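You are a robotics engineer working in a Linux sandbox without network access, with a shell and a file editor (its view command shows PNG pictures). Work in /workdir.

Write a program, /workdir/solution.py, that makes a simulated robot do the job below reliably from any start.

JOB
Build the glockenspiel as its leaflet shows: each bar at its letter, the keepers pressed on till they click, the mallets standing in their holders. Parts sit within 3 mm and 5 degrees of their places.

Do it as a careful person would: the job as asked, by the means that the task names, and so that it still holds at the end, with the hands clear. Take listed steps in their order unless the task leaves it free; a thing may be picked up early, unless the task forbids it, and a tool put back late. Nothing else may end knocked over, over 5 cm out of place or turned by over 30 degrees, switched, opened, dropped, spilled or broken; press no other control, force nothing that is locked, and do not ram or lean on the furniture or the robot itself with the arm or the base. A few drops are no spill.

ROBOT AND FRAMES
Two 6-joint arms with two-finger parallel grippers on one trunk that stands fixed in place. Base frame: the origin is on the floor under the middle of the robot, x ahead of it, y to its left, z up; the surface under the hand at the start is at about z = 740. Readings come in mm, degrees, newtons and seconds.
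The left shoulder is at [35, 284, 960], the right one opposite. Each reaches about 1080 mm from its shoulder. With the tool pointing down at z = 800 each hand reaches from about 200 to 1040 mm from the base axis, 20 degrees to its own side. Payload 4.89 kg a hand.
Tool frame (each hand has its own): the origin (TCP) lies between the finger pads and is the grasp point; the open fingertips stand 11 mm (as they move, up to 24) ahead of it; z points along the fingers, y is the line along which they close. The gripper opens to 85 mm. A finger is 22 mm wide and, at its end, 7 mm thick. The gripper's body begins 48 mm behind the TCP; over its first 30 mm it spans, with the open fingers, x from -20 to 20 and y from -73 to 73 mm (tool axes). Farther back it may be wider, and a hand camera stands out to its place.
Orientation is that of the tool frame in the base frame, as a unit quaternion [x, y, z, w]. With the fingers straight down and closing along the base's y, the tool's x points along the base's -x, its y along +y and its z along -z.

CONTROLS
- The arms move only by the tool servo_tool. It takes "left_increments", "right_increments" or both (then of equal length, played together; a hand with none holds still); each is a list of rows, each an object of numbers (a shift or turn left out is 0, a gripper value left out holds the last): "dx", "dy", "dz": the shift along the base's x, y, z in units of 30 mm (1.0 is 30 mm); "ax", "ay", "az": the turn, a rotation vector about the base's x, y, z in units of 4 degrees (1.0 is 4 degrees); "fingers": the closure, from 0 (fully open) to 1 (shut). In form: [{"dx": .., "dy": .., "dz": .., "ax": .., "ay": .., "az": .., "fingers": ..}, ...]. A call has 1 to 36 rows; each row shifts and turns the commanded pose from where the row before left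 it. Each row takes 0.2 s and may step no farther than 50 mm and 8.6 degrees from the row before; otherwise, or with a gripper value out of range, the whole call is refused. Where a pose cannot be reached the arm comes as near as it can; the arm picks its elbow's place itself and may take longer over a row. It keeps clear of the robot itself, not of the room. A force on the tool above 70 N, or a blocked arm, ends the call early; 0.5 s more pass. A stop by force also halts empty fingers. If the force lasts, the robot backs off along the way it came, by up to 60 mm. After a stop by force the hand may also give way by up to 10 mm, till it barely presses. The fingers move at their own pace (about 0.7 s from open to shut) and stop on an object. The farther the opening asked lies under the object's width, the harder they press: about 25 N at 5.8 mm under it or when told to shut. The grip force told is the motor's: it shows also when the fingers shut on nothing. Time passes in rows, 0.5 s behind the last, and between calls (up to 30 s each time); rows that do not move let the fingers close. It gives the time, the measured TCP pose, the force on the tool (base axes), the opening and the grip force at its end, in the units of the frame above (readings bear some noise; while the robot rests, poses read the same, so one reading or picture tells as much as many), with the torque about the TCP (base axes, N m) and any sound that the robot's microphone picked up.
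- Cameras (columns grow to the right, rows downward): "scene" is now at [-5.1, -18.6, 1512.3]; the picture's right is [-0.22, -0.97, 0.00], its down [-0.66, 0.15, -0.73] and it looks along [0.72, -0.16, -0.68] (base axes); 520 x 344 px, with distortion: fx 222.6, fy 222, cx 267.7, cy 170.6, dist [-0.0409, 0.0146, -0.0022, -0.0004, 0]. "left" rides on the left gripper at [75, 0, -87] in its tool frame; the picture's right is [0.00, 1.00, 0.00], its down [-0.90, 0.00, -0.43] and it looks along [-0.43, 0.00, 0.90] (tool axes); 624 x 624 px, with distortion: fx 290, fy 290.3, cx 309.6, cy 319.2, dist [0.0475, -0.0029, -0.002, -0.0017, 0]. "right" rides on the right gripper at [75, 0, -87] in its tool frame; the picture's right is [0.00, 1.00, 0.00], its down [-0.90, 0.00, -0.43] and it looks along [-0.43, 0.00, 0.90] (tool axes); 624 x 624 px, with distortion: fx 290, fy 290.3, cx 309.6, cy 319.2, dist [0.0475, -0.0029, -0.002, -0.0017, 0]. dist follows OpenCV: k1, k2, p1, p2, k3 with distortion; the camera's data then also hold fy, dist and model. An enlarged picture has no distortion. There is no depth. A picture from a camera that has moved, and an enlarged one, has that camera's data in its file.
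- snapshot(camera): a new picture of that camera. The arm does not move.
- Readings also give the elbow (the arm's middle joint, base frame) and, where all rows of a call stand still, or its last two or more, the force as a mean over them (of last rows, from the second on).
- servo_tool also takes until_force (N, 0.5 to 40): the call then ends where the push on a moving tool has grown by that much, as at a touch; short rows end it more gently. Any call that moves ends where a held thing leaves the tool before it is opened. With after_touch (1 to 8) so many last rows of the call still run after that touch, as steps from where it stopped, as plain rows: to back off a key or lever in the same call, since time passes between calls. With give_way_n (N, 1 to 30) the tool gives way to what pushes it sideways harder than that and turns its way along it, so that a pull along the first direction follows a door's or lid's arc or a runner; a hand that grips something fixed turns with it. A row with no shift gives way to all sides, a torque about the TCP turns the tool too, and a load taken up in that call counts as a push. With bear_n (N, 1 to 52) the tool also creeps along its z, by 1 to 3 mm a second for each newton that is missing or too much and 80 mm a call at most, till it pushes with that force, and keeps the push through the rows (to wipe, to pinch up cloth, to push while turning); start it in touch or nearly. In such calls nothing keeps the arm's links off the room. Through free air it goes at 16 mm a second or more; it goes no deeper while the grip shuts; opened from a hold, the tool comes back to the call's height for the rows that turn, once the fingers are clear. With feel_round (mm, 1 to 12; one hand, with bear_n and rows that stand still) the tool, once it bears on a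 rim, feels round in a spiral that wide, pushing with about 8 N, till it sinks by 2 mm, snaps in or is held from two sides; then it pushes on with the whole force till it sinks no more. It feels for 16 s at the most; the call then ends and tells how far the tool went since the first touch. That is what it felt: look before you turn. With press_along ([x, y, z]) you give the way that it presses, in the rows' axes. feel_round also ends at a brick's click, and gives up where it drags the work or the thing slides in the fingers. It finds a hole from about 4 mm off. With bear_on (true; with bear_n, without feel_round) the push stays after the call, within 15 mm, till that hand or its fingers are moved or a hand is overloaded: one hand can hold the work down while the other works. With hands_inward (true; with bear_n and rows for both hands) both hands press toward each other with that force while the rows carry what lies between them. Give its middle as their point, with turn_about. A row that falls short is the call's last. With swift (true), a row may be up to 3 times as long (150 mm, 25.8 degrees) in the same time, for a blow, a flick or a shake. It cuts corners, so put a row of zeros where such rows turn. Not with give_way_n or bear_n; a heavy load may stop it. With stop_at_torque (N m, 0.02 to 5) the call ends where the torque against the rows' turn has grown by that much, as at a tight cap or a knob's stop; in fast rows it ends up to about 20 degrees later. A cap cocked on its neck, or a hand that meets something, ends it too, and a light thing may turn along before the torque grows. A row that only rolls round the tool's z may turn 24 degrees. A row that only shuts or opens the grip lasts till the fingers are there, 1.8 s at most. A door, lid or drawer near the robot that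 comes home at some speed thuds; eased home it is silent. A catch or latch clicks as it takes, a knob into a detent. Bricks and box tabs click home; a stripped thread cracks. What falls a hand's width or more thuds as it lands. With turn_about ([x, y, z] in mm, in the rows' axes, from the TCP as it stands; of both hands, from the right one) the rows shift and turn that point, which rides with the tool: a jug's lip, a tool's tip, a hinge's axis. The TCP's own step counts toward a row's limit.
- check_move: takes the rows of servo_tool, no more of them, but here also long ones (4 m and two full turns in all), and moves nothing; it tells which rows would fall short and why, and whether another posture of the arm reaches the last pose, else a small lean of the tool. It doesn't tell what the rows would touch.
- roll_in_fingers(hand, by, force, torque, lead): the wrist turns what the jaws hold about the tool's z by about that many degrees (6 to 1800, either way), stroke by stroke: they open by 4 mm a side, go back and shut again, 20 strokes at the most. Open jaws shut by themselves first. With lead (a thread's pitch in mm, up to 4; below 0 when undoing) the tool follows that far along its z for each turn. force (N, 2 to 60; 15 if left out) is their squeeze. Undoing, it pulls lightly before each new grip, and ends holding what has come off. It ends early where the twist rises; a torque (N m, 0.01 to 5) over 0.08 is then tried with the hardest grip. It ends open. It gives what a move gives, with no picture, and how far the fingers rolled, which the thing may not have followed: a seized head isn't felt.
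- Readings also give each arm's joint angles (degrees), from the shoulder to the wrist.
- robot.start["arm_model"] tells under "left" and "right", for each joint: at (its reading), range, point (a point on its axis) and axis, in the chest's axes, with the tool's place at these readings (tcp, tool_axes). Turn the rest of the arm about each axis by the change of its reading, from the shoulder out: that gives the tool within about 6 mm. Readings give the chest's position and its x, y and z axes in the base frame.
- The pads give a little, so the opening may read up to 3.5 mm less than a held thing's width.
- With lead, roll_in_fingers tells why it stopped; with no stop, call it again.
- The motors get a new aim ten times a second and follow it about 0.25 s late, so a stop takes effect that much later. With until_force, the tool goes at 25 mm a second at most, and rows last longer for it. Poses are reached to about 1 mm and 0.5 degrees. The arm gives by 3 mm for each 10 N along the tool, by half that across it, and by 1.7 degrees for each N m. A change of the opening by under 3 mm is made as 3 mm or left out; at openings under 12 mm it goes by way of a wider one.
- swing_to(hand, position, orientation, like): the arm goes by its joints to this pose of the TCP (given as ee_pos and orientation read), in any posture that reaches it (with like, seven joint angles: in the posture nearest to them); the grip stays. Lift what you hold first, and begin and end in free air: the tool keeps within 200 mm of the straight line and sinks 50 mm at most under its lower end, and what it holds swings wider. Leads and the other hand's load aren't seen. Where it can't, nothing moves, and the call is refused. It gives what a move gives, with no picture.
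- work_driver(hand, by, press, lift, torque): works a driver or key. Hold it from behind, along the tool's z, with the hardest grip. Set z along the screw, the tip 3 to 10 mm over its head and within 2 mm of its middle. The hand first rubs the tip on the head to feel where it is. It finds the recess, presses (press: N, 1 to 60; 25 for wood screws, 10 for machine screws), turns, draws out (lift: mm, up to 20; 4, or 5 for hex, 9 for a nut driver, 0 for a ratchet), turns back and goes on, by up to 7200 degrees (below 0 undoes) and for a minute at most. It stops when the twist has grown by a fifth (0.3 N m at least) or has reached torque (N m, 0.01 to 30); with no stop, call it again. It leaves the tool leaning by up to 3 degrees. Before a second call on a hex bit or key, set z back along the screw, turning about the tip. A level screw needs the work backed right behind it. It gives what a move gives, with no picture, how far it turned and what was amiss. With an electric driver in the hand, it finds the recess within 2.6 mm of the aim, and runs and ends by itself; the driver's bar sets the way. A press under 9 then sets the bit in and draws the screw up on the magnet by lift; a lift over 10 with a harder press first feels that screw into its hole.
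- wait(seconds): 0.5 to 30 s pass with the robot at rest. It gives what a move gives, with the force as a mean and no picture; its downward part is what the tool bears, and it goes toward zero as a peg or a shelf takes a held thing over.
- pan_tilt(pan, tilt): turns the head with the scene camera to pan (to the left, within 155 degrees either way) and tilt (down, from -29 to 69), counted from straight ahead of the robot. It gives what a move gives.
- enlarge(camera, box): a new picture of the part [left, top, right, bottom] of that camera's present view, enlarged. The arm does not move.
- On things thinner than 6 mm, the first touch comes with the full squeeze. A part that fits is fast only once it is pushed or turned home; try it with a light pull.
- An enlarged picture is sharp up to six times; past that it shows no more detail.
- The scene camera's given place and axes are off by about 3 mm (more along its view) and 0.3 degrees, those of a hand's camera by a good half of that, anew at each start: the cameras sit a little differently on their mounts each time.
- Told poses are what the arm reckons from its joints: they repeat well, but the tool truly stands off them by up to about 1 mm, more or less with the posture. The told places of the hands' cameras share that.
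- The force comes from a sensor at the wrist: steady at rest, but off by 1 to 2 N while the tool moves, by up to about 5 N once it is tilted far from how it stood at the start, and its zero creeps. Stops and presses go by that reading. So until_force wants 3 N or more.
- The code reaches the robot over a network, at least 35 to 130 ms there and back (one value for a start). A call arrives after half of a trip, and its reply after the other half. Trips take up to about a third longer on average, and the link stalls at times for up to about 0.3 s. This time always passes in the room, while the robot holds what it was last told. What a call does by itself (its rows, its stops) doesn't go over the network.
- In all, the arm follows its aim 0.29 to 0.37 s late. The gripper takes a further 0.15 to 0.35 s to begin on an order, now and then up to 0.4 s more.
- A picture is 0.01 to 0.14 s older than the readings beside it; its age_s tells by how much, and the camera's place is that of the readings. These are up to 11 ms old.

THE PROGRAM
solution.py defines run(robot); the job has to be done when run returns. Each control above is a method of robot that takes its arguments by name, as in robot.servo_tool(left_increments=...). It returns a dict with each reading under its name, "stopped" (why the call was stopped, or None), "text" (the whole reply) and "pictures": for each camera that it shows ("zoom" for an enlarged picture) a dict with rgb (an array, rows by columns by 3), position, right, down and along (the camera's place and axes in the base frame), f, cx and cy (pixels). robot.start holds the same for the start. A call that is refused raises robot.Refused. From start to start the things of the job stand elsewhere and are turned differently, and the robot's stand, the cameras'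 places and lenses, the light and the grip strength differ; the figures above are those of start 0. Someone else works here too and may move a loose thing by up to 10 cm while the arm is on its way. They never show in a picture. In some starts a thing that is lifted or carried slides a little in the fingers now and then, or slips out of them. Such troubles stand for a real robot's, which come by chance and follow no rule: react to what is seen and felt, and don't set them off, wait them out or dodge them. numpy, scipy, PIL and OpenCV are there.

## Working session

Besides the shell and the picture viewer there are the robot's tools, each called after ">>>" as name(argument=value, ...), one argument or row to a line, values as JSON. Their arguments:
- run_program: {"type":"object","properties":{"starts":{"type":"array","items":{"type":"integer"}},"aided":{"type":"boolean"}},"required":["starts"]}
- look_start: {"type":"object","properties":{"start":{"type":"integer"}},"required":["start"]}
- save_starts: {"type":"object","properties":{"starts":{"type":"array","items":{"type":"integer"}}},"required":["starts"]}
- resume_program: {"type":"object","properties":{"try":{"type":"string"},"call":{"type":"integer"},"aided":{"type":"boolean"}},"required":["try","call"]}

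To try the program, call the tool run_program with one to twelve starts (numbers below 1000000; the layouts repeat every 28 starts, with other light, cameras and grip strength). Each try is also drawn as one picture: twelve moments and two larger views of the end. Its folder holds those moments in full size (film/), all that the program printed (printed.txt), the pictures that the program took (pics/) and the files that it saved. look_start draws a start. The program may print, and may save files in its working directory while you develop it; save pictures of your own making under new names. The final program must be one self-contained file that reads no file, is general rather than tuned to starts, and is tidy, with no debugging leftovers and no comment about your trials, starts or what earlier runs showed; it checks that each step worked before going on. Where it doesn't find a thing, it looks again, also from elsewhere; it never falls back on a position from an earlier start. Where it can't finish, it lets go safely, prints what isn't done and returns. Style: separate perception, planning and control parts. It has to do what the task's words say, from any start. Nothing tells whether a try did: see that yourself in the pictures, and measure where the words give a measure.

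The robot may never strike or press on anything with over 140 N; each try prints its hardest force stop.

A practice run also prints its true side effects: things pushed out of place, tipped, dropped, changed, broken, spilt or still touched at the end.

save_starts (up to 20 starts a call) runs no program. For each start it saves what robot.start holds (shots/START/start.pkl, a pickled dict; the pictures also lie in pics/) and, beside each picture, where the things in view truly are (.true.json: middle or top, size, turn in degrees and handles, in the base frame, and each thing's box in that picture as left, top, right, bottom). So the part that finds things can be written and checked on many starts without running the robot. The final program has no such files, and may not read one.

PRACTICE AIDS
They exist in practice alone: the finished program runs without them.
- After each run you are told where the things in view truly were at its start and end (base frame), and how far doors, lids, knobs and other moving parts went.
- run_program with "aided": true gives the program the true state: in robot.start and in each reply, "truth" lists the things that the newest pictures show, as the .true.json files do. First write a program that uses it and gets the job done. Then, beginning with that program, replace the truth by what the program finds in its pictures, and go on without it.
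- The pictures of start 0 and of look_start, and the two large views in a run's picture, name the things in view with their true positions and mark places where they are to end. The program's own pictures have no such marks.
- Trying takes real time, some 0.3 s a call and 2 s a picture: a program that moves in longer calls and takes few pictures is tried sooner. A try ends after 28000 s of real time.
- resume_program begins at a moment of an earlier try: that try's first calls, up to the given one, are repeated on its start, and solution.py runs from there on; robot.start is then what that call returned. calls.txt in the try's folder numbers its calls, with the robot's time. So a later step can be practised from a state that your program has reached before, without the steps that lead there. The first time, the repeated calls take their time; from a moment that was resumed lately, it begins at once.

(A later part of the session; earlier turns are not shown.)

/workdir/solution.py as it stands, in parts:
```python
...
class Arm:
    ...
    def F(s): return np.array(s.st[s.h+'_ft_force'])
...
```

View /workdir/v/a.png

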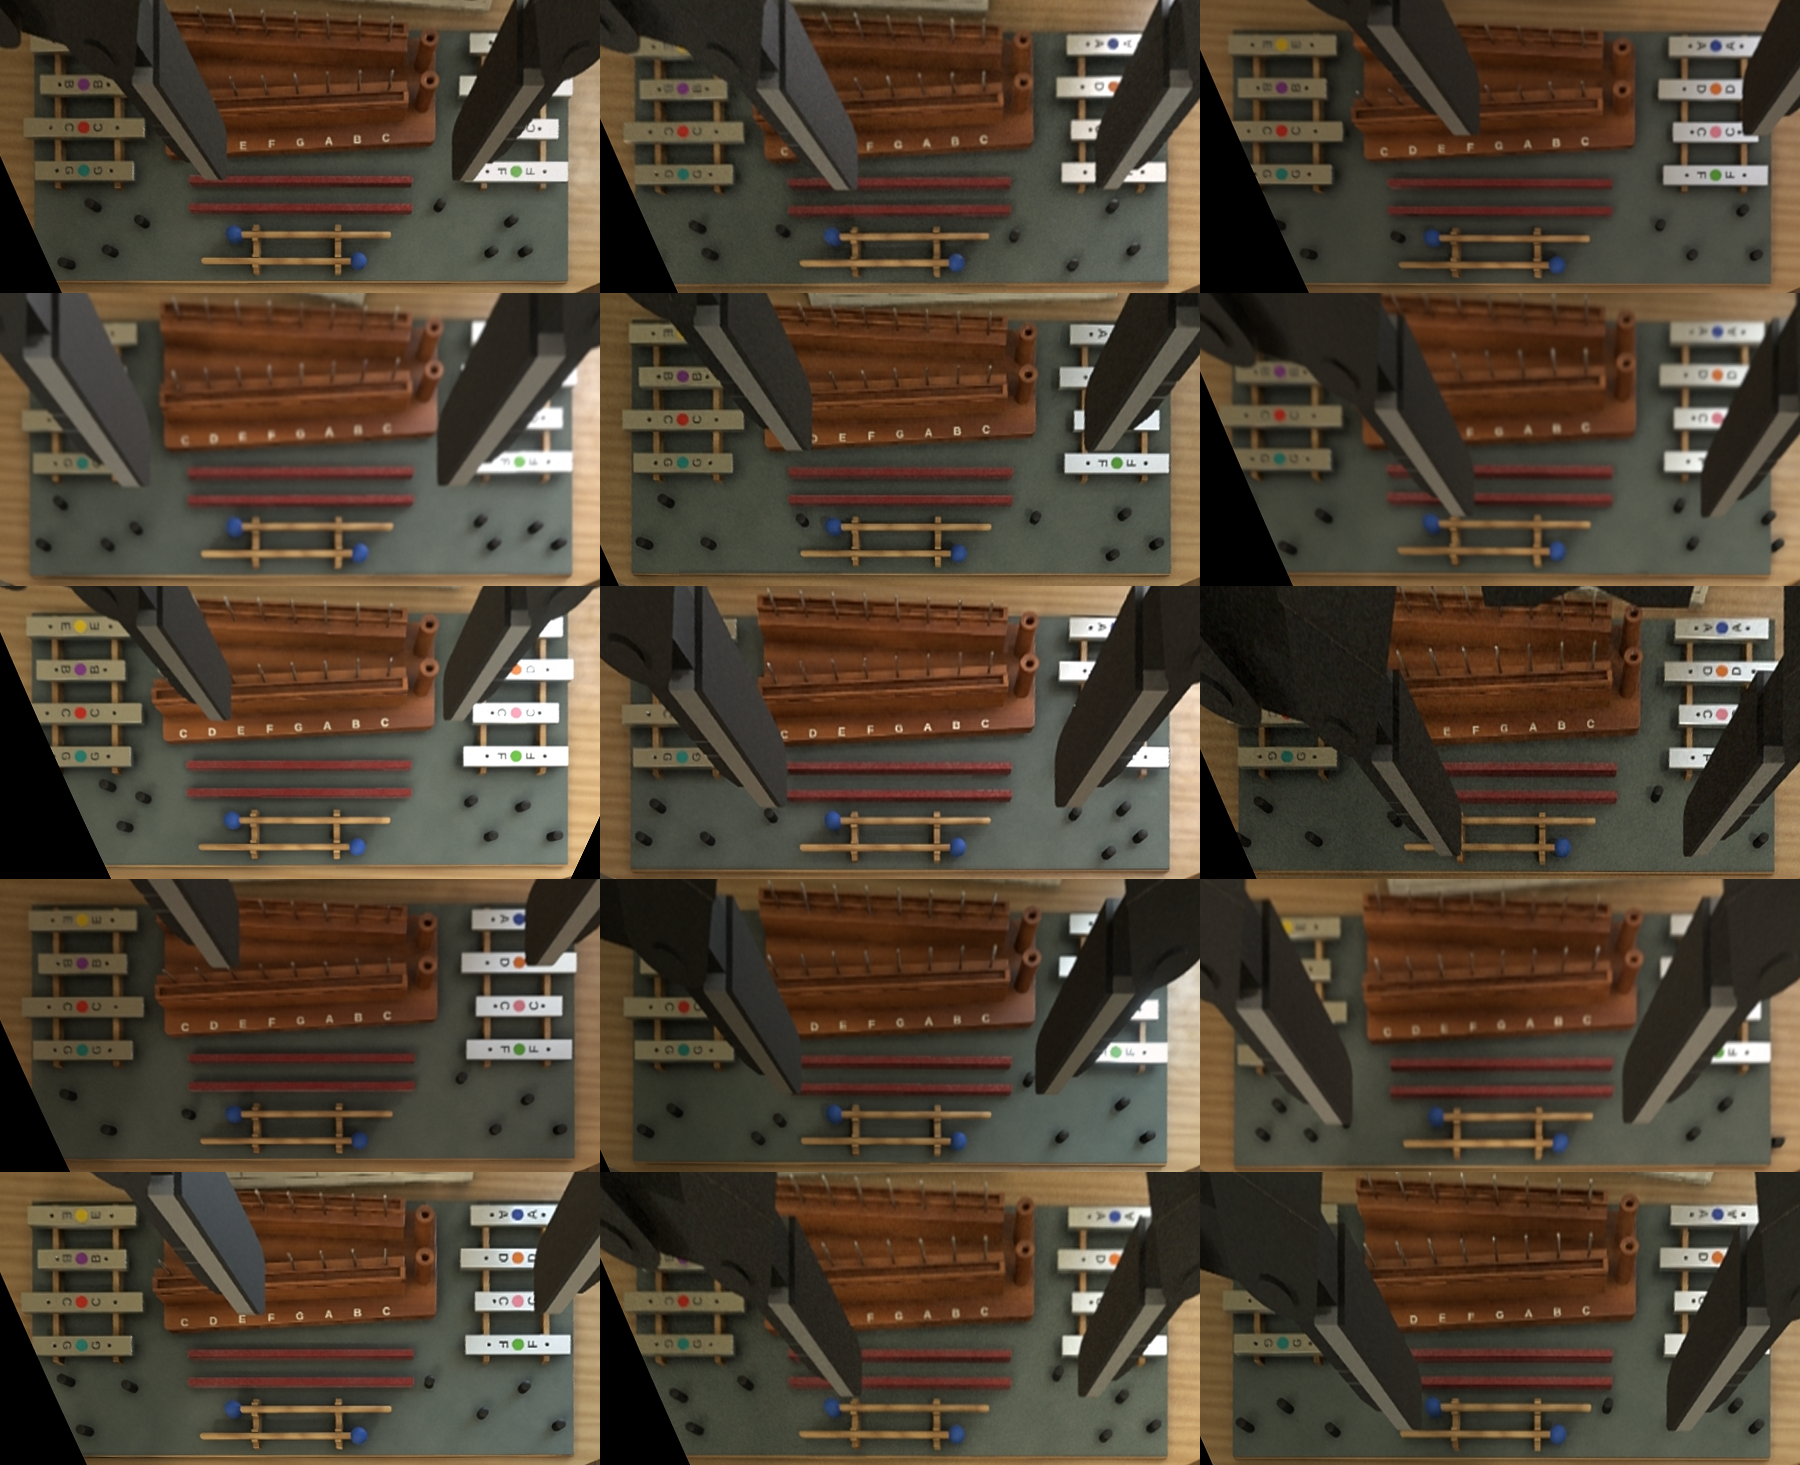

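```bash
mkdir -p /workdir/src; cd /workdir; cat > src/a_base.py <<'EOF'
"""Builds the glockenspiel of the leaflet: felts, bars, keepers, mallets.

Units are mm, degrees and newtons. A pose is a 4 x 4 matrix in the base frame.
A hand's pose is that of its shut fingertips; unturned, the fingers point down
and close along y, and the camera rides on the -x side.
"""
import itertools

import cv2
import numpy as np
from scipy import ndimage
from scipy.optimize import least_squares
from scipy.spatial.transform import Rotation

# =============================================================================
# The kit, in the frame's own axes: the origin lies on the plate amid the pins,
# x points away from the letters, y towards the low C.
# =============================================================================
NOTES = ("low C", "D", "E", "F", "G", "A", "B", "high C")
DOT_HUES = (2, 24, 48, 105, 175, 228, 295, 342)
BAR_LENGTHS = 160 * 2 ** (-np.array([0, 2, 4, 5, 7, 9, 11, 12]) / 24)
HOLE_OFFSETS = 0.276 * BAR_LENGTHS
STATIONS = 133.0 - 38.0 * np.arange(8)
LETTERS = np.array([[-88.74, 133.78, 0], [-86.60, 95.68, 0], [-84.54, 57.91, 0],
                    [-81.59, 20.08, 0], [-80.55, -18.48, 0], [-78.73, -56.61, 0],
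                    [-76.23, -94.31, 0], [-74.15, -132.09, 0]])
TABLE_Z = 740.0
PLATE_ABOVE_TABLE = 21.0
MAT_Z, FLOOR_Z, WALL_Z, FELT_Z, PIN_Z = -13.0, 19.0, 23.0, 29.0, 43.0

FINGERTIP = 24.3
FULL_GAP = 85.0


class Trouble(Exception):
    """A step did not go as planned."""


# =============================================================================
# Geometry
# =============================================================================
def pose(xyz=(0, 0, 0), yaw=0.0, pitch=0.0, roll=0.0):
    result = np.eye(4)
    result[:3, :3] = Rotation.from_euler("ZXY", [yaw, roll, pitch], degrees=True).as_matrix()
    result[:3, 3] = xyz
    return result


def angles(where):
    """Yaw, pitch and roll of a pose."""
    yaw, roll, pitch = Rotation.from_matrix(where[:3, :3]).as_euler("ZXY", degrees=True)
    return np.array([yaw, pitch, roll])


def nudged(where, change):
    """The pose after a shift along and a turn about its own axes."""
    step = np.eye(4)
    step[:3, :3] = Rotation.from_rotvec(change[3:], degrees=True).as_matrix()
    step[:3, 3] = change[:3]
    return where @ step


def shifted(where, shift):
    return pose(shift) @ where


def raised(where, height):
    return shifted(where, (0, 0, height))


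def place(where, points):
    return np.asarray(points, float) @ where[:3, :3].T + where[:3, 3]


def difference(start, end):
    """Shift and rotation vector, in base axes, from one pose to another."""
    turn = Rotation.from_matrix(end[:3, :3] @ start[:3, :3].T).as_rotvec(degrees=True)
    return end[:3, 3] - start[:3, 3], turn


def lattice(xs, ys, zs=(0.0,)):
    return np.stack(np.meshgrid(xs, ys, zs, indexing="ij"), -1).astype(float)


inverse = np.linalg.inv
length = np.linalg.norm
TCP_IN_HAND = pose((0, 0, FINGERTIP), pitch=180)
EOF
cat > src/b_see.py <<'EOF'


# =============================================================================
# Perception
# =============================================================================
class Picture:
    """A hand camera's picture; `mount` corrects the camera's told pose."""

    def __init__(self, data, mount=np.zeros(6)):
        self.rgb = np.asarray(data["rgb"], np.float32)[..., :3]
        self.told = np.eye(4)
        axes = np.array([data["right"], data["down"], data["along"]], float).T
        self.told[:3, :3] = Rotation.from_matrix(axes).as_matrix()
        self.told[:3, 3] = data["position"]
        self.camera = nudged(self.told, mount)
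        self.focal = np.array([data["f"], data.get("fy", data["f"])], float)
        self.middle = np.array([data["cx"], data["cy"]], float) - 0.5
        self.distortion = np.array(data.get("dist", np.zeros(5)), float)

    @property
    def eye(self):
        return self.camera[:3, 3]

    def pixels(self, points):
        local = place(inverse(self.camera), points)
        depth = np.maximum(local[..., 2], 1e-3)
        x, y = np.clip(local[..., 0] / depth, -2, 2), np.clip(local[..., 1] / depth, -2, 2)
        k1, k2, p1, p2, k3 = self.distortion
        r2 = x * x + y * y
        gain = 1 + r2 * (k1 + r2 * (k2 + r2 * k3))
        bent = np.stack([x * gain + 2 * p1 * x * y + p2 * (r2 + 2 * x * x),
                         y * gain + 2 * p2 * x * y + p1 * (r2 + 2 * y * y)], -1)
        return bent * self.focal + self.middle

    def shows(self, points):
        pixels = self.pixels(points)
        return np.all((pixels > 1) & (pixels < np.array(self.rgb.shape[1::-1]) - 2), -1)

    def colours(self, points):
        """The colours at a 2-D array of points; black outside the picture."""
        pixels = self.pixels(points).astype(np.float32)
        return np.maximum(cv2.remap(self.rgb, pixels, None, cv2.INTER_CUBIC), 0)

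    def at_height(self, points, z):
        """Where the lines of sight through these points meet a level plane."""
        rays = np.asarray(points, float) - self.eye
        return self.eye + rays * ((z - self.eye[2]) / rays[..., 2])[..., None]


class Plan:
    """A picture redrawn as seen from above on the x-y plane of a pose."""

    def __init__(self, picture, plane, half_x, half_y, cell):
        self.plane, self.cell = plane, cell
        self.corner = -np.array([half_x, half_y], float)
        grid = lattice(np.arange(-half_x, half_x + 1e-6, cell), np.arange(-half_y, half_y + 1e-6, cell))
        self.points = place(plane, grid[:, :, 0])
        self.rgb = picture.colours(self.points)
        self.seen = picture.shows(self.points)

    def point(self, index):
        return place(self.plane, [*(self.corner + np.asarray(index) * self.cell), 0])

    def blobs(self, mask, least, most):
        """Middle, long side, short side, heading and cells of each patch with an area in this range."""
        count, labels, stats, middles = cv2.connectedComponentsWithStats((mask & self.seen).astype(np.uint8))
        for label in range(1, count):
            if least <= stats[label, cv2.CC_STAT_AREA] * self.cell ** 2 <= most:
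                cells = np.nonzero(labels == label)
                spread, axes = np.linalg.eigh(np.cov(cells))
                short, long = np.sqrt(12 * np.maximum(spread, 0)) * self.cell
                along = self.plane[:3, :2] @ axes[:, 1]
                heading = np.degrees(np.arctan2(along[1], along[0]))
                yield self.point(middles[label][::-1]), long, short, heading, cells


def tints(rgb):
    """Red and blue against green, as logarithms: the same in light and shade."""
    logs = np.log(rgb + 6)
    return logs[..., 0] - logs[..., 1], logs[..., 2] - logs[..., 1]


def is_brown(rgb):
    red, blue = tints(rgb)
    return (red > 0.3) & (blue < -0.1)


def search_frame(picture):
    """The frame's rough pose, from its row of eight pale letters on brown wood."""
    level = TABLE_Z + PLATE_ABOVE_TABLE
    centre = picture.at_height(place(picture.camera, [0, 0, 100]), level)
    plan = Plan(picture, pose(centre), 350, 400, 1.0)
    green = cv2.GaussianBlur(plan.rgb[..., 1], (0, 0), 1.0)
    ground = cv2.morphologyEx(green, cv2.MORPH_OPEN, np.ones((15, 15)))
    brown = cv2.blur(is_brown(plan.rgb).astype(np.float32), (19, 19))
    for contrast in (1.7, 1.45, 2.1):
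        pale = (green > contrast * ground + 8) & (brown > 0.45)
        marks = np.array([b[0] for b in plan.blobs(pale, 15, 170) if b[1] < 19 and b[2] > 4]).reshape(-1, 3)
        row = LETTERS[0] - LETTERS[-1]
        for first, last in itertools.permutations(marks, 2):
            span = first - last
            if abs(length(span) - length(row)) > 15:
                continue
            expected = last + np.outer(np.linspace(0, 1, 8), span)
            if (length(expected[:, None] - marks, axis=2).min(1) < 4).sum() < 8:
                continue
            frame = pose(yaw=np.degrees(np.arctan2(span[1], span[0]) - np.arctan2(row[1], row[0])))
            frame = shifted(frame, (first + last) / 2 - place(frame, LETTERS[[0, -1]].mean(0)))
            sides = [is_brown(Plan(picture, frame @ pose((x, 0, 0)), 6, 120, 3).rgb).mean() for x in (-55, -110)]
            if sides[0] > sides[1] + 0.2:
                return frame
    return None


def read_letters(picture, frame):
    """The middles of the letters that show whole near their places: (number, point) pairs."""
    found = []
    for number, letter in enumerate(LETTERS):
        middle = place(frame, letter)
        for reach in (12.0, 7.5, 7.5):
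            plan = Plan(picture, shifted(frame, middle - frame[:3, 3]), reach, reach, 0.3)
            green = plan.rgb[..., 1]
            ground, ink = np.percentile(green, (35, 97))
            weight = np.clip((green - ground) / max(ink - ground, 1) - 0.25, 0, 0.6)
            if not plan.seen.all() or ink < 1.3 * ground + 8:
                break
            middle = plan.point(ndimage.center_of_mass(weight))
        else:
            rim = np.ones(green.shape, bool)
            rim[3:-3, 3:-3] = False
            clean = is_brown(plan.rgb[rim]).mean() > 0.9 and (weight[rim] > 0.15).mean() < 0.02
            if clean and 18 < (weight > 0.25).sum() * plan.cell ** 2 < 85:
                found.append((number, middle))
    return found


def sight_misses(camera, told, seen, points):
    """By how many mm the lines of sight from `told` through `seen` miss these points, were the camera at `camera`."""
    rays = place(inverse(told), seen)
    rays /= length(rays, axis=-1, keepdims=True)
    return np.cross(rays, place(inverse(camera), points))


def track_frame(picture, frame):
    """The frame's pose as this picture shows it, or None if too few letters show."""
    letters = read_letters(picture, frame)
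    if len(letters) < 3:
        return None
    numbers, seen = map(np.array, zip(*letters))
    spread = np.array([3, 3, 0.7, 0.1, 0.01, 1.0])

    def misses(change):
        points = place(nudged(frame, change), LETTERS[numbers])
        return np.r_[sight_misses(picture.camera, picture.camera, seen, points).ravel() / 0.15, change / spread]

    fit = least_squares(misses, np.zeros(6), loss="soft_l1", x_scale=spread)
    if np.median(length(fit.fun[:-6].reshape(-1, 3), axis=1)) > 4:
        return None
    tracked = nudged(frame, fit.x)
    return pose(tracked[:3, 3], angles(tracked)[0])


def calibrate(pictures, frame):
    """The camera's mounting error and the frame's pose, from the letters in several views."""
    views = [(picture, *map(np.array, zip(*letters))) for picture in pictures
             if len(letters := read_letters(picture, frame)) >= 3]
    if len(views) < 3:
        raise Trouble("too few views of the letters")
    spread = np.array([1.5, 1.5, 3, 0.2, 0.2, 0.2, 30, 30, 30, 10])

    def misses(guess):
        moved = frame @ pose(guess[6:9], guess[9])
        parts = [sight_misses(nudged(picture.told, guess[:6]), picture.camera, seen,
                              place(moved, LETTERS[numbers])).ravel() / 0.6 for picture, numbers, seen in views]
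        return np.concatenate([*parts, guess / spread])

    guess = least_squares(misses, np.zeros(10), loss="soft_l1", x_scale=spread).x
    return guess[:6], frame @ pose(guess[6:9], guess[9])
EOF
cat > src/c_plan.py <<'EOF'


# =============================================================================
# Planning
# =============================================================================
class Reach:
    """Tells how far an arm is from being stretched out."""

    def __init__(self, model, chest):
        points, axes = np.array(model["point"], float), np.array(model["axis"], float)
        sideways = axes[1] / length(axes[1])
        flat = points - np.outer(points @ sideways, sideways)
        self.base = points[0] + chest
        self.links = length(flat[3] - flat[1]) + length(flat[4] - flat[3])
        self.offset = (points[5] - points[0]) @ sideways
        self.forearm_to_wrist = length(flat[6] - flat[5] - axes[6] * ((flat[6] - flat[5]) @ axes[6]))
        self.wrist_to_tip = abs((np.array(model["tcp"]) - points[5]) @ axes[6]) + FINGERTIP

    def spare(self, hand):
        up = hand[:3, 2]
        wrist = hand[:3, 3] + up * self.wrist_to_tip - self.base
        heading = np.arctan2(wrist[1], wrist[0]) - np.arcsin(np.clip(self.offset / length(wrist[:2]), -1, 1))
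        ahead = np.array([np.cos(heading), np.sin(heading), 0])
        link = np.cross([-ahead[1], ahead[0], 0], up)
        end = wrist - self.forearm_to_wrist * link / length(link)
        return self.links - np.hypot(end @ ahead, end[2])

    def drawn_in(self, hand, margin=4.0):
        """The pose, moved towards the arm's base if it is out of reach."""
        for _ in range(3):
            inward = (self.base - hand[:3, 3]) * [1, 1, 0]
            hand = shifted(hand, inward / length(inward) * max(0.0, margin - self.spare(hand)))
        return hand


def viewpoint(point, distance, yaw=0.0, pitch=0.0, roll=0.0):
    """The hand pose whose camera shows the point well clear of the fingers."""
    return pose(point, yaw, pitch, roll) @ pose((75 - 0.14 * distance, 0, distance - 111))
EOF
cat > src/d_move.py <<'EOF'


# =============================================================================
# Control
# =============================================================================
class Hand:
    """One arm with its gripper and camera."""

    def __init__(self, robot, side):
        self.robot, self.side = robot, side
        self.reading = robot.start
        self.reach = Reach(robot.start["arm_model"][side], np.array(robot.start["chest position"]))
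        self.mount = np.zeros(6)

    @property
    def pose(self):
        tcp = pose(self.reading[f"{self.side}_ee_pos"])
        tcp[:3, :3] = Rotation.from_quat(self.reading[f"{self.side}_orientation"]).as_matrix()
        return tcp @ inverse(TCP_IN_HAND)

    @property
    def gap(self):
        return self.reading[f"{self.side}_finger_gap"]

    @property
    def force(self):
        return np.array(self.reading[f"{self.side}_ft_force"])

    def look(self):
        self.reading = self.robot.snapshot(camera=self.side)
        return Picture(self.reading["pictures"][self.side], self.mount)

    def play(self, rows, **options):
        """Runs rows in as many calls as they need; tells whether a force stopped them."""
        for first in range(0, len(rows), 36):
            self.reading = self.robot.servo_tool(**{f"{self.side}_increments": rows[first:first + 36]}, **options)
            if self.reading["stopped"]:
                return True
        return False

    def rows_through(self, poses):
        tcps = [where @ TCP_IN_HAND for where in (self.pose, *poses)]
        steps = [difference(a, b) for a, b in zip(tcps, tcps[1:])]
        return [dict(zip(("dx", "dy", "dz", "ax", "ay", "az"), map(float, [*shift / 30, *turn / 4])))
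                for shift, turn in steps]

    def move(self, *targets, gap=None, pace=30.0):
        """Glides through free air to each of these poses in turn."""
        path, start = [], self.pose
        for target in targets:
            path += glide(start, target, pace)
            start = target
        rows = self.rows_through([self.reach.drawn_in(where) for where in path])
        if gap is not None:
            rows[0]["fingers"] = 1 - gap / FULL_GAP
        if self.play(rows) or length(self.pose[:3, 3] - self.reach.drawn_in(start)[:3, 3]) > 6:
            raise Trouble(f"the {self.side} hand was held up")

    def travel(self, target, height, gap=None, pace=30.0):
        """Goes up to this height, across, and down to the target."""
        start = self.pose
        corners = [raised(end, height - end[2, 3]) for end in (start, target) if end[2, 3] < height - 2]
        self.move(*corners, target, gap=gap, pace=pace)

    def settle(self, target, within=0.25):
        """Takes out what the servo has left of the way to the target."""
        for _ in range(5):
            shift, turn = difference(self.pose, target)
            if length(shift) < within and length(turn) < 0.6 * within:
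                return
            self.play(self.rows_through([target]))

    def set_gap(self, gap):
        self.play([{"fingers": 1 - gap / FULL_GAP}])


def glide(start, end, pace):
    """Poses along a straight way, one for each row, slow at both ends."""
    turn = angles(end) - angles(start)
    shift = end[:3, 3] - start[:3, 3]
    tcp_way = length(shift) + np.radians(np.abs(turn).sum()) * FINGERTIP
    count = int(np.ceil(max(tcp_way / pace, np.abs(turn).sum() / 5.0, 1)))
    shares = (1 - np.cos(np.pi * np.arange(1, count + 1) / count)) / 2
    return [pose(start[:3, 3] + share * shift, *(angles(start) + share * turn)) for share in shares]
EOF
cat > mk.py <<'EOF'
import sys,glob
parts=[open(f).read() for f in sorted(glob.glob('/workdir/src/[a-z]_*.py'))]
open('/workdir/main.py','w').write(''.join(parts))
if len(sys.argv)>1: parts.append('\n\n'+open('/workdir/dev.py').read()+'\n'+open(sys.argv[1]).read())
open('/workdir/solution.py','w').write(''.join(parts))
EOF
cat > dev.py <<'EOF'
import pickle
np.set_printoptions(precision=2,suppress=True,linewidth=200)
def show(p): return np.r_[p[:3,3],angles(p)]
def said(h,tag=''):
    t=h.reading['text'].split('\n')
    extra=[l for l in t if not l.startswith(('t:','left','right_','chest','head','right joints'))]
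    print(tag,show(h.pose),'F',h.force,'T',h.reading[h.side+'_ft_torque'],'gap',h.gap,extra)
def truth(h,*names):
    for t in h.reading.get('truth',[]):
        if any(n in t['name'] for n in names): print('   T',t['name'],t['centre'],t['yaw'],t['tilt'],t['foot_top_z'])
EOF
python3 mk.py; cat > t1.py <<'EOF'
from tools import *
import main as m, time
for h in ('left','right'):
    st=start(0); r=m.Reach(st['arm_model'][h],np.array(st['chest position'])); print(vars(r))
for s in range(28):
    st=start(s); T=truth(s)
    f=[t['centre'] for t in T if t['name']=='felt strip']; ref=np.array(min(f)[:2])+[37,0]
    p=m.Picture(st['pictures']['right']); t=time.time(); F=m.search_frame(p)
    G=m.pose([ref[0]+128.5,ref[1]+18,761])
    print(s,None if F is None else np.r_[F[:3,3]-G[:3,3],m.angles(F)[0]],[n for n,_ in m.read_letters(p,G)],round(time.time()-t,2))
EOF
python3 t1.py
```

```text
{'base': array([ 60. , 420. , 959.9]), 'links': np.float64(817.0941747510253), 'offset': np.float64(-133.96756823973502), 'forearm_to_wrist': np.float64(100.05593804234698), 'wrist_to_tip': np.float64(266.35168000000004)}
{'base': array([  60. , -420. ,  959.9]), 'links': np.float64(817.0041880350022), 'offset': np.float64(134.0433199366097), 'forearm_to_wrist': np.float64(99.99954330937696), 'wrist_to_tip': np.float64(266.28064)}
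0 None [2, 3, 4, 5, 6, 7] 0.22
1 None [0, 3, 4, 5, 7] 0.16
2 [-3.99  1.42  0.   -0.29] [0, 1, 2, 3, 4, 5, 7] 0.13
3 [1.97 1.39 0.   0.25] [0, 2, 3, 4, 5, 7] 0.13
4 None [2, 3, 4, 5, 6, 7] 0.15
5 None [3, 5, 6, 7] 0.13
6 [ 1.91  2.93  0.   -0.02] [0, 1, 2, 3, 4, 5, 6, 7] 0.11
7 [ 0.11  1.51  0.   -0.1 ] [1, 2, 3, 4, 5, 6, 7] 0.14
8 None [2, 3, 4, 5, 6, 7] 0.14
9 [1.82 0.19 0.   0.14] [0, 1, 2, 3, 4, 5, 7] 0.11
10 None [1, 2, 3, 4, 5, 6, 7] 0.15
11 [-5.89 -0.07  0.    0.33] [0, 2, 3, 5, 7] 0.12
12 [-1.83  1.14  0.    0.16] [0, 1, 3, 4, 5, 6, 7] 0.11
13 None [3, 4, 5, 7] 0.14
14 None [1, 2, 3, 4, 5, 6, 7] 0.14
15 None [1, 2, 3, 4, 5, 7] 0.18
16 None [1, 2, 3, 4, 5, 6, 7] 0.16
17 None [2, 3, 4, 5, 6, 7] 0.14
18 None [0, 1, 2, 4, 5, 6, 7] 0.14
19 [-1.14  1.93  0.    0.79] [1, 2, 3, 4, 5, 7] 0.13
20 [-1.02  3.4   0.   -0.03] [0, 1, 2, 3, 4, 5, 6, 7] 0.1
21 None [1, 2, 3, 4, 5, 6, 7] 0.14
22 [1.3  2.13 0.   0.09] [0, 1, 2, 3, 4, 5, 6, 7] 0.1
23 [ 0.51  1.34  0.   -0.04] [0, 1, 2, 3, 4, 5, 7] 0.1
24 None [0, 3, 5, 7] 0.12
25 [-0.63 -0.04  0.    0.03] [0, 1, 2, 3, 4, 5, 7] 0.1
26 [-1.33  3.55  0.   -0.11] [1, 2, 3, 4, 5, 7] 0.1
27 [-1.08 -1.21  0.   -0.2 ] [0, 1, 2, 3, 4, 5, 6, 7] 0.1
```

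```bash
cd /workdir; cat > e1.py <<'EOF'
def run(robot):
    H={s:Hand(robot,s) for s in ('right','left')}
    r,l=H['right'],H['left']
    l.move(pose((480,480,1020)),gap=0)
    r.move(viewpoint((830,-160,760),340),gap=0)
    frame=search_frame(r.look()); print('frame',show(frame))
    out={}
    for h,side in ((r,-1),(l,1)):
        pics=[]
        mid=place(frame,(-80,40*side,0))
        for d,y,p,ro in ((220,0,0,0),(210,0,-28,0),(210,80,0,0),(210,0,-10,-22*side),(210,0,20,0),(210,-80,0,0)):
            v=viewpoint(mid,d,y,p,ro); 
            h.move(h.reach.drawn_in(v,25)); pics.append(h.look())
            print(h.side,show(h.pose),round(h.reach.spare(v)),[n for n,_ in read_letters(pics[-1],frame)])
        h.mount,frame=calibrate(pics,frame); print(h.mount,show(frame))
        for p in pics:
            p.camera=nudged(p.told,h.mount); t=track_frame(p,frame)
            print('   ',None if t is None else show(t)-show(frame))
        # touch mat
        spot=pose(place(frame,(-108,60*side,MAT_Z+6)),90*side)
        spot=pose(place(frame,(-146,60*side,MAT_Z+6)),0)
        spot=pose(place(frame,(-82,38*side,6)),0)
        h.travel(spot,860)
        for i in range(4):
            print('   settle',*difference(h.pose,spot)); h.play(h.rows_through([spot]))
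        h.play([{'dz':-0.5/30}]*24,until_force=4); said(h,'touch'); print('   plate by touch - vision',h.pose[2,3]-frame[2,3])
        h.move(raised(spot,100))
        for y in ((-305,-20) if side<0 else (270,)):
            h.move(h.reach.drawn_in(viewpoint(place(frame,(-90,y,0)),320),25)); h.look(); truth(h,'keeper')
        for pt,d,y,p in (((-190,240*side-18,0),200,0,10),((-40,287*side-18,0),230,0,-10)):
            h.move(h.reach.drawn_in(viewpoint(place(frame,pt),d,y,p),25)); h.look()
        if side<0:
            h.move(viewpoint(place(frame,(-160,-18,0)),220)); h.look()
        h.move(pose((480,480*side,1020)))
        out[h.side]=(h.mount,frame)
    pickle.dump(out,open('cal.pkl','wb'))
EOF
python3 mk.py e1.py
```

```text
(no output)
```

>>> run_program(
  starts=[0,3,5,8,11,18],
  aided=true,
)

```text
start 0: the program crashed; ended at 6 s after 3 calls; force stops 0; side effects: none; picture: runs/010_start0/film.png
truly, at the start (base frame, mm): felt strip middle [763.0, -264.0, 753.0], turned -90.0 degrees; mallet middle [652.0, -243.0, 761.0], turned 0.0 degrees; felt strip middle [726.0, -264.0, 753.0], turned -90.0 degrees; mallet middle [687.0, -275.0, 761.0], turned 180.0 degrees; low c note bar middle [829.0, 23.0, 758.0], turned 0.0 degrees; d note bar middle [886.0, -551.0, 758.0], turned 0.0 degrees; e note bar middle [943.0, 23.0, 758.0], turned 0.0 degrees; f note bar middle [772.0, -551.0, 758.0], turned 0.0 degrees; g note bar middle [772.0, 23.0, 758.0], turned 0.0 degrees; a note bar middle [943.0, -551.0, 758.0], turned 0.0 degrees; b note bar middle [886.0, 23.0, 758.0], turned 0.0 degrees; high c note bar middle [829.0, -551.0, 758.0], turned 0.0 degrees; rubber keeper middle [708.0, -49.0, 755.0], turned -90.0 degrees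; rubber keeper middle [731.0, -452.0, 755.0], turned 2.0 degrees; rubber keeper middle [668.0, -6.0, 755.0], turned -90.0 degrees; rubber keeper middle [668.0, -522.0, 755.0], turned -90.0 degrees
truly, at the end (base frame, mm): felt strip middle [763.0, -264.0, 753.0], turned -90.0 degrees; mallet middle [652.0, -243.0, 761.0], turned 0.0 degrees; felt strip middle [726.0, -264.0, 753.0], turned -90.0 degrees; mallet middle [687.0, -275.0, 761.0], turned 180.0 degrees; low c note bar middle [829.0, 23.0, 758.0], turned 0.0 degrees; d note bar middle [886.0, -551.0, 758.0], turned 0.0 degrees; e note bar middle [943.0, 23.0, 758.0], turned 0.0 degrees; f note bar middle [772.0, -551.0, 758.0], turned 0.0 degrees; g note bar middle [772.0, 23.0, 758.0], turned 0.0 degrees; a note bar middle [943.0, -551.0, 758.0], turned 0.0 degrees; b note bar middle [886.0, 23.0, 758.0], turned 0.0 degrees; high c note bar middle [829.0, -551.0, 758.0], turned 0.0 degrees; rubber keeper middle [708.0, -49.0, 755.0], turned -90.0 degrees; rubber keeper middle [731.0, -452.0, 755.0], turned 2.0 degrees; rubber keeper middle [668.0, -6.0, 755.0], turned -90.0 degrees; rubber keeper middle [730.0, 17.0, 755.0], turned 18.0 degrees
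frame [ 893.09 -244.45  761.     -0.16    0.      0.  ]
Traceback (most recent call last):
  File "solution.py", line 413, in run
    h.move(h.reach.drawn_in(v,25)); pics.append(h.look())
    ~~~~~~^^^^^^^^^^^^^^^^^^^^^^^^
  File "solution.py", line 352, in move
    path, start = [], self.pose
                      ^^^^^^^^^
  File "solution.py", line 320, in pose
    tcp = pose(self.reading[f"{self.side}_ee_pos"])
               ~~~~~~~~~~~~^^^^^^^^^^^^^^^^^^^^^^^
KeyError: 'right_ee_pos'

start 3: the program crashed; ended at 6 s after 3 calls; force stops 0; side effects: none; picture: runs/010_start3/film.png
truly, at the start (base frame, mm): felt strip middle [763.0, -214.0, 753.0], turned -90.0 degrees; mallet middle [652.0, -193.0, 761.0], turned 0.0 degrees; felt strip middle [726.0, -214.0, 753.0], turned -90.0 degrees; mallet middle [687.0, -225.0, 761.0], turned 180.0 degrees; low c note bar middle [829.0, 73.0, 758.0], turned 0.0 degrees; d note bar middle [886.0, -501.0, 758.0], turned 0.0 degrees; e note bar middle [943.0, 73.0, 758.0], turned 0.0 degrees; f note bar middle [772.0, -501.0, 758.0], turned 0.0 degrees; g note bar middle [772.0, 73.0, 758.0], turned 0.0 degrees; a note bar middle [943.0, -501.0, 758.0], turned 0.0 degrees; b note bar middle [886.0, 73.0, 758.0], turned 0.0 degrees; high c note bar middle [829.0, -501.0, 758.0], turned 0.0 degrees; rubber keeper middle [690.0, 6.0, 755.0], turned 51.0 degrees; rubber keeper middle [699.0, -454.0, 755.0], turned -145.0 degrees; rubber keeper middle [668.0, 44.0, 755.0], turned -90.0 degrees; rubber keeper middle [668.0, -472.0, 755.0], turned -90.0 degrees
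truly, at the end (base frame, mm): felt strip middle [763.0, -214.0, 753.0], turned -90.0 degrees; mallet middle [652.0, -193.0, 761.0], turned 0.0 degrees; felt strip middle [726.0, -214.0, 753.0], turned -90.0 degrees; mallet middle [687.0, -225.0, 761.0], turned 180.0 degrees; low c note bar middle [829.0, 73.0, 758.0], turned 0.0 degrees; d note bar middle [886.0, -501.0, 758.0], turned 0.0 degrees; e note bar middle [943.0, 73.0, 758.0], turned 0.0 degrees; f note bar middle [772.0, -501.0, 758.0], turned 0.0 degrees; g note bar middle [772.0, 73.0, 758.0], turned 0.0 degrees; a note bar middle [943.0, -501.0, 758.0], turned 0.0 degrees; b note bar middle [886.0, 73.0, 758.0], turned 0.0 degrees; high c note bar middle [829.0, -501.0, 758.0], turned 0.0 degrees; rubber keeper middle [690.0, 6.0, 755.0], turned 51.0 degrees; rubber keeper middle [699.0, -454.0, 755.0], turned -145.0 degrees; rubber keeper middle [668.0, 44.0, 755.0], turned -90.0 degrees; rubber keeper middle [724.0, 107.0, 755.0], turned -9.0 degrees
frame [ 892.5  -194.82  761.      0.37    0.      0.  ]
Traceback (most recent call last):
  File "solution.py", line 413, in run
    h.move(h.reach.drawn_in(v,25)); pics.append(h.look())
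    ~~~~~~^^^^^^^^^^^^^^^^^^^^^^^^
  File "solution.py", line 352, in move
    path, start = [], self.pose
                      ^^^^^^^^^
  File "solution.py", line 320, in pose
    tcp = pose(self.reading[f"{self.side}_ee_pos"])
               ~~~~~~~~~~~~^^^^^^^^^^^^^^^^^^^^^^^
KeyError: 'right_ee_pos'

start 5: the program crashed; ended at 5 s after 3 calls; force stops 0; side effects: none; picture: runs/010_start5/film.png
truly, at the start (base frame, mm): felt strip middle [813.0, -164.0, 753.0], turned -90.0 degrees; mallet middle [702.0, -143.0, 761.0], turned 0.0 degrees; felt strip middle [776.0, -164.0, 753.0], turned -90.0 degrees; mallet middle [737.0, -175.0, 761.0], turned 180.0 degrees; low c note bar middle [879.0, 123.0, 758.0], turned 0.0 degrees; d note bar middle [936.0, -451.0, 758.0], turned 0.0 degrees; e note bar middle [993.0, 123.0, 758.0], turned 0.0 degrees; f note bar middle [822.0, -451.0, 758.0], turned 0.0 degrees; g note bar middle [822.0, 123.0, 758.0], turned 0.0 degrees; a note bar middle [993.0, -451.0, 758.0], turned 0.0 degrees; b note bar middle [936.0, 123.0, 758.0], turned 0.0 degrees; high c note bar middle [879.0, -451.0, 758.0], turned 0.0 degrees; rubber keeper middle [752.0, 72.0, 755.0], turned 129.0 degrees; rubber keeper middle [769.0, -404.0, 755.0], turned 175.0 degrees; rubber keeper middle [709.0, 120.0, 755.0], turned -98.0 degrees; rubber keeper middle [718.0, -422.0, 755.0], turned -90.0 degrees
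truly, at the end (base frame, mm): felt strip middle [813.0, -164.0, 753.0], turned -90.0 degrees; mallet middle [702.0, -143.0, 761.0], turned 0.0 degrees; felt strip middle [776.0, -164.0, 753.0], turned -90.0 degrees; mallet middle [737.0, -175.0, 761.0], turned 180.0 degrees; low c note bar middle [879.0, 123.0, 758.0], turned 0.0 degrees; d note bar middle [936.0, -451.0, 758.0], turned 0.0 degrees; e note bar middle [993.0, 123.0, 758.0], turned 0.0 degrees; f note bar middle [822.0, -451.0, 758.0], turned 0.0 degrees; g note bar middle [822.0, 123.0, 758.0], turned 0.0 degrees; a note bar middle [993.0, -451.0, 758.0], turned 0.0 degrees; b note bar middle [936.0, 123.0, 758.0], turned 0.0 degrees; high c note bar middle [879.0, -451.0, 758.0], turned 0.0 degrees; rubber keeper middle [752.0, 72.0, 755.0], turned 129.0 degrees; rubber keeper middle [769.0, -404.0, 755.0], turned 175.0 degrees; rubber keeper middle [709.0, 120.0, 755.0], turned -98.0 degrees; rubber keeper middle [718.0, -422.0, 755.0], turned -90.0 degrees
frame [ 944.66 -143.88  761.     -0.21    0.      0.  ]
Traceback (most recent call last):
  File "solution.py", line 413, in run
    h.move(h.reach.drawn_in(v,25)); pics.append(h.look())
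    ~~~~~~^^^^^^^^^^^^^^^^^^^^^^^^
  File "solution.py", line 352, in move
    path, start = [], self.pose
                      ^^^^^^^^^
  File "solution.py", line 320, in pose
    tcp = pose(self.reading[f"{self.side}_ee_pos"])
               ~~~~~~~~~~~~^^^^^^^^^^^^^^^^^^^^^^^
KeyError: 'right_ee_pos'

start 8: the program crashed; ended at 5 s after 3 calls; force stops 0; side effects: none; picture: runs/010_start8/film.png
truly, at the start (base frame, mm): felt strip middle [813.0, -64.0, 753.0], turned -90.0 degrees; mallet middle [702.0, -43.0, 761.0], turned 0.0 degrees; felt strip middle [776.0, -64.0, 753.0], turned -90.0 degrees; mallet middle [737.0, -75.0, 761.0], turned 180.0 degrees; low c note bar middle [879.0, 223.0, 758.0], turned 0.0 degrees; d note bar middle [936.0, -351.0, 758.0], turned 0.0 degrees; e note bar middle [993.0, 223.0, 758.0], turned 0.0 degrees; f note bar middle [822.0, -351.0, 758.0], turned 0.0 degrees; g note bar middle [822.0, 223.0, 758.0], turned 0.0 degrees; a note bar middle [993.0, -351.0, 758.0], turned 0.0 degrees; b note bar middle [936.0, 223.0, 758.0], turned 0.0 degrees; high c note bar middle [879.0, -351.0, 758.0], turned 0.0 degrees; rubber keeper middle [745.0, 85.0, 755.0], turned -8.0 degrees; rubber keeper middle [780.0, -268.0, 755.0], turned 104.0 degrees; rubber keeper middle [718.0, 194.0, 755.0], turned -90.0 degrees; rubber keeper middle [764.0, 262.0, 755.0], turned -72.0 degrees
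truly, at the end (base frame, mm): felt strip middle [813.0, -64.0, 753.0], turned -90.0 degrees; mallet middle [702.0, -43.0, 761.0], turned 0.0 degrees; felt strip middle [776.0, -64.0, 753.0], turned -90.0 degrees; mallet middle [737.0, -75.0, 761.0], turned 180.0 degrees; low c note bar middle [879.0, 223.0, 758.0], turned 0.0 degrees; d note bar middle [936.0, -351.0, 758.0], turned 0.0 degrees; e note bar middle [993.0, 223.0, 758.0], turned 0.0 degrees; f note bar middle [822.0, -351.0, 758.0], turned 0.0 degrees; g note bar middle [822.0, 223.0, 758.0], turned 0.0 degrees; a note bar middle [993.0, -351.0, 758.0], turned 0.0 degrees; b note bar middle [936.0, 223.0, 758.0], turned 0.0 degrees; high c note bar middle [879.0, -351.0, 758.0], turned 0.0 degrees; rubber keeper middle [745.0, 85.0, 755.0], turned -8.0 degrees; rubber keeper middle [780.0, -268.0, 755.0], turned 104.0 degrees; rubber keeper middle [718.0, 194.0, 755.0], turned -90.0 degrees; rubber keeper middle [718.0, -322.0, 755.0], turned -90.0 degrees
frame [941.37 -50.63 761.    -0.21   0.     0.  ]
Traceback (most recent call last):
  File "solution.py", line 413, in run
    h.move(h.reach.drawn_in(v,25)); pics.append(h.look())
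    ~~~~~~^^^^^^^^^^^^^^^^^^^^^^^^
  File "solution.py", line 352, in move
    path, start = [], self.pose
                      ^^^^^^^^^
  File "solution.py", line 320, in pose
    tcp = pose(self.reading[f"{self.side}_ee_pos"])
               ~~~~~~~~~~~~^^^^^^^^^^^^^^^^^^^^^^^
KeyError: 'right_ee_pos'

start 11: the program crashed; ended at 6 s after 3 calls; force stops 0; side effects: none; picture: runs/010_start11/film.png
truly, at the start (base frame, mm): felt strip middle [813.0, -214.0, 753.0], turned -90.0 degrees; mallet middle [702.0, -193.0, 761.0], turned 0.0 degrees; felt strip middle [776.0, -214.0, 753.0], turned -90.0 degrees; mallet middle [737.0, -225.0, 761.0], turned -180.0 degrees; low c note bar middle [879.0, 73.0, 758.0], turned 0.0 degrees; d note bar middle [936.0, -501.0, 758.0], turned 0.0 degrees; e note bar middle [993.0, 73.0, 758.0], turned 0.0 degrees; f note bar middle [822.0, -501.0, 758.0], turned 0.0 degrees; g note bar middle [822.0, 73.0, 758.0], turned 0.0 degrees; a note bar middle [993.0, -501.0, 758.0], turned 0.0 degrees; b note bar middle [936.0, 73.0, 758.0], turned 0.0 degrees; high c note bar middle [879.0, -501.0, 758.0], turned 0.0 degrees; rubber keeper middle [737.0, -1.0, 755.0], turned 32.0 degrees; rubber keeper middle [718.0, 44.0, 755.0], turned -90.0 degrees; rubber keeper middle [718.0, -472.0, 755.0], turned -90.0 degrees; rubber keeper middle [758.0, 87.0, 755.0], turned -90.0 degrees
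truly, at the end (base frame, mm): felt strip middle [813.0, -214.0, 753.0], turned -90.0 degrees; mallet middle [702.0, -193.0, 761.0], turned 0.0 degrees; felt strip middle [776.0, -214.0, 753.0], turned -90.0 degrees; mallet middle [737.0, -225.0, 761.0], turned -180.0 degrees; low c note bar middle [879.0, 73.0, 758.0], turned 0.0 degrees; d note bar middle [936.0, -501.0, 758.0], turned 0.0 degrees; e note bar middle [993.0, 73.0, 758.0], turned 0.0 degrees; f note bar middle [822.0, -501.0, 758.0], turned 0.0 degrees; g note bar middle [822.0, 73.0, 758.0], turned 0.0 degrees; a note bar middle [993.0, -501.0, 758.0], turned 0.0 degrees; b note bar middle [936.0, 73.0, 758.0], turned 0.0 degrees; high c note bar middle [879.0, -501.0, 758.0], turned 0.0 degrees; rubber keeper middle [737.0, -1.0, 755.0], turned 32.0 degrees; rubber keeper middle [780.0, -391.0, 755.0], turned 127.0 degrees; rubber keeper middle [718.0, 44.0, 755.0], turned -90.0 degrees; rubber keeper middle [758.0, 87.0, 755.0], turned -90.0 degrees
frame [ 938.57 -196.36  761.      0.      0.      0.  ]
Traceback (most recent call last):
  File "solution.py", line 413, in run
    h.move(h.reach.drawn_in(v,25)); pics.append(h.look())
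    ~~~~~~^^^^^^^^^^^^^^^^^^^^^^^^
  File "solution.py", line 352, in move
    path, start = [], self.pose
                      ^^^^^^^^^
  File "solution.py", line 320, in pose
    tcp = pose(self.reading[f"{self.side}_ee_pos"])
               ~~~~~~~~~~~~^^^^^^^^^^^^^^^^^^^^^^^
KeyError: 'right_ee_pos'

start 18: the program crashed; ended at 5 s after 3 calls; force stops 0; side effects: none; picture: runs/010_start18/film.png
truly, at the start (base frame, mm): felt strip middle [810.0, -237.0, 753.0], turned 92.0 degrees; mallet middle [702.0, -193.0, 761.0], turned 0.0 degrees; felt strip middle [776.0, -214.0, 753.0], turned -90.0 degrees; mallet middle [737.0, -225.0, 761.0], turned 180.0 degrees; low c note bar middle [879.0, 73.0, 758.0], turned 0.0 degrees; d note bar middle [936.0, -501.0, 758.0], turned 0.0 degrees; e note bar middle [993.0, 73.0, 758.0], turned 0.0 degrees; f note bar middle [822.0, -501.0, 758.0], turned 0.0 degrees; g note bar middle [822.0, 73.0, 758.0], turned 0.0 degrees; a note bar middle [993.0, -501.0, 758.0], turned 0.0 degrees; b note bar middle [936.0, 73.0, 758.0], turned 0.0 degrees; high c note bar middle [879.0, -501.0, 758.0], turned 0.0 degrees; rubber keeper middle [758.0, 1.0, 755.0], turned -90.0 degrees; rubber keeper middle [769.0, -456.0, 755.0], turned -78.0 degrees; rubber keeper middle [709.0, 70.0, 755.0], turned 122.0 degrees; rubber keeper middle [718.0, -472.0, 755.0], turned -90.0 degrees
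truly, at the end (base frame, mm): felt strip middle [810.0, -237.0, 753.0], turned 92.0 degrees; mallet middle [702.0, -193.0, 761.0], turned 0.0 degrees; felt strip middle [776.0, -214.0, 753.0], turned -90.0 degrees; mallet middle [737.0, -225.0, 761.0], turned 180.0 degrees; low c note bar middle [879.0, 73.0, 758.0], turned 0.0 degrees; d note bar middle [936.0, -501.0, 758.0], turned 0.0 degrees; e note bar middle [993.0, 73.0, 758.0], turned 0.0 degrees; f note bar middle [822.0, -501.0, 758.0], turned 0.0 degrees; g note bar middle [822.0, 73.0, 758.0], turned 0.0 degrees; a note bar middle [993.0, -501.0, 758.0], turned 0.0 degrees; b note bar middle [936.0, 73.0, 758.0], turned 0.0 degrees; high c note bar middle [879.0, -501.0, 758.0], turned 0.0 degrees; rubber keeper middle [758.0, 1.0, 755.0], turned -90.0 degrees; rubber keeper middle [769.0, -456.0, 755.0], turned -78.0 degrees; rubber keeper middle [709.0, 70.0, 755.0], turned 122.0 degrees; rubber keeper middle [758.0, 87.0, 755.0], turned -90.0 degrees
frame [ 941.14 -193.81  761.      0.12    0.      0.  ]
Traceback (most recent call last):
  File "solution.py", line 413, in run
    h.move(h.reach.drawn_in(v,25)); pics.append(h.look())
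    ~~~~~~^^^^^^^^^^^^^^^^^^^^^^^^
  File "solution.py", line 352, in move
    path, start = [], self.pose
                      ^^^^^^^^^
  File "solution.py", line 320, in pose
    tcp = pose(self.reading[f"{self.side}_ee_pos"])
               ~~~~~~~~~~~~^^^^^^^^^^^^^^^^^^^^^^^
KeyError: 'right_ee_pos'
```

```bash
cd /workdir; python3 - <<'EOF'
import re
s=open('src/d_move.py').read()
s=s.replace('''        self.reading = self.robot.snapshot(camera=self.side)
        return Picture(self.reading["pictures"][self.side], self.mount)''','''        return Picture(self.robot.snapshot(camera=self.side)["pictures"][self.side], self.mount)''')
open('src/d_move.py','w').write(s)
s=open('e1.py').read().replace("; truth(h,'keeper')","")
open('e1.py','w').write(s)
EOF
python3 mk.py e1.py
```

```text
(no output)
```

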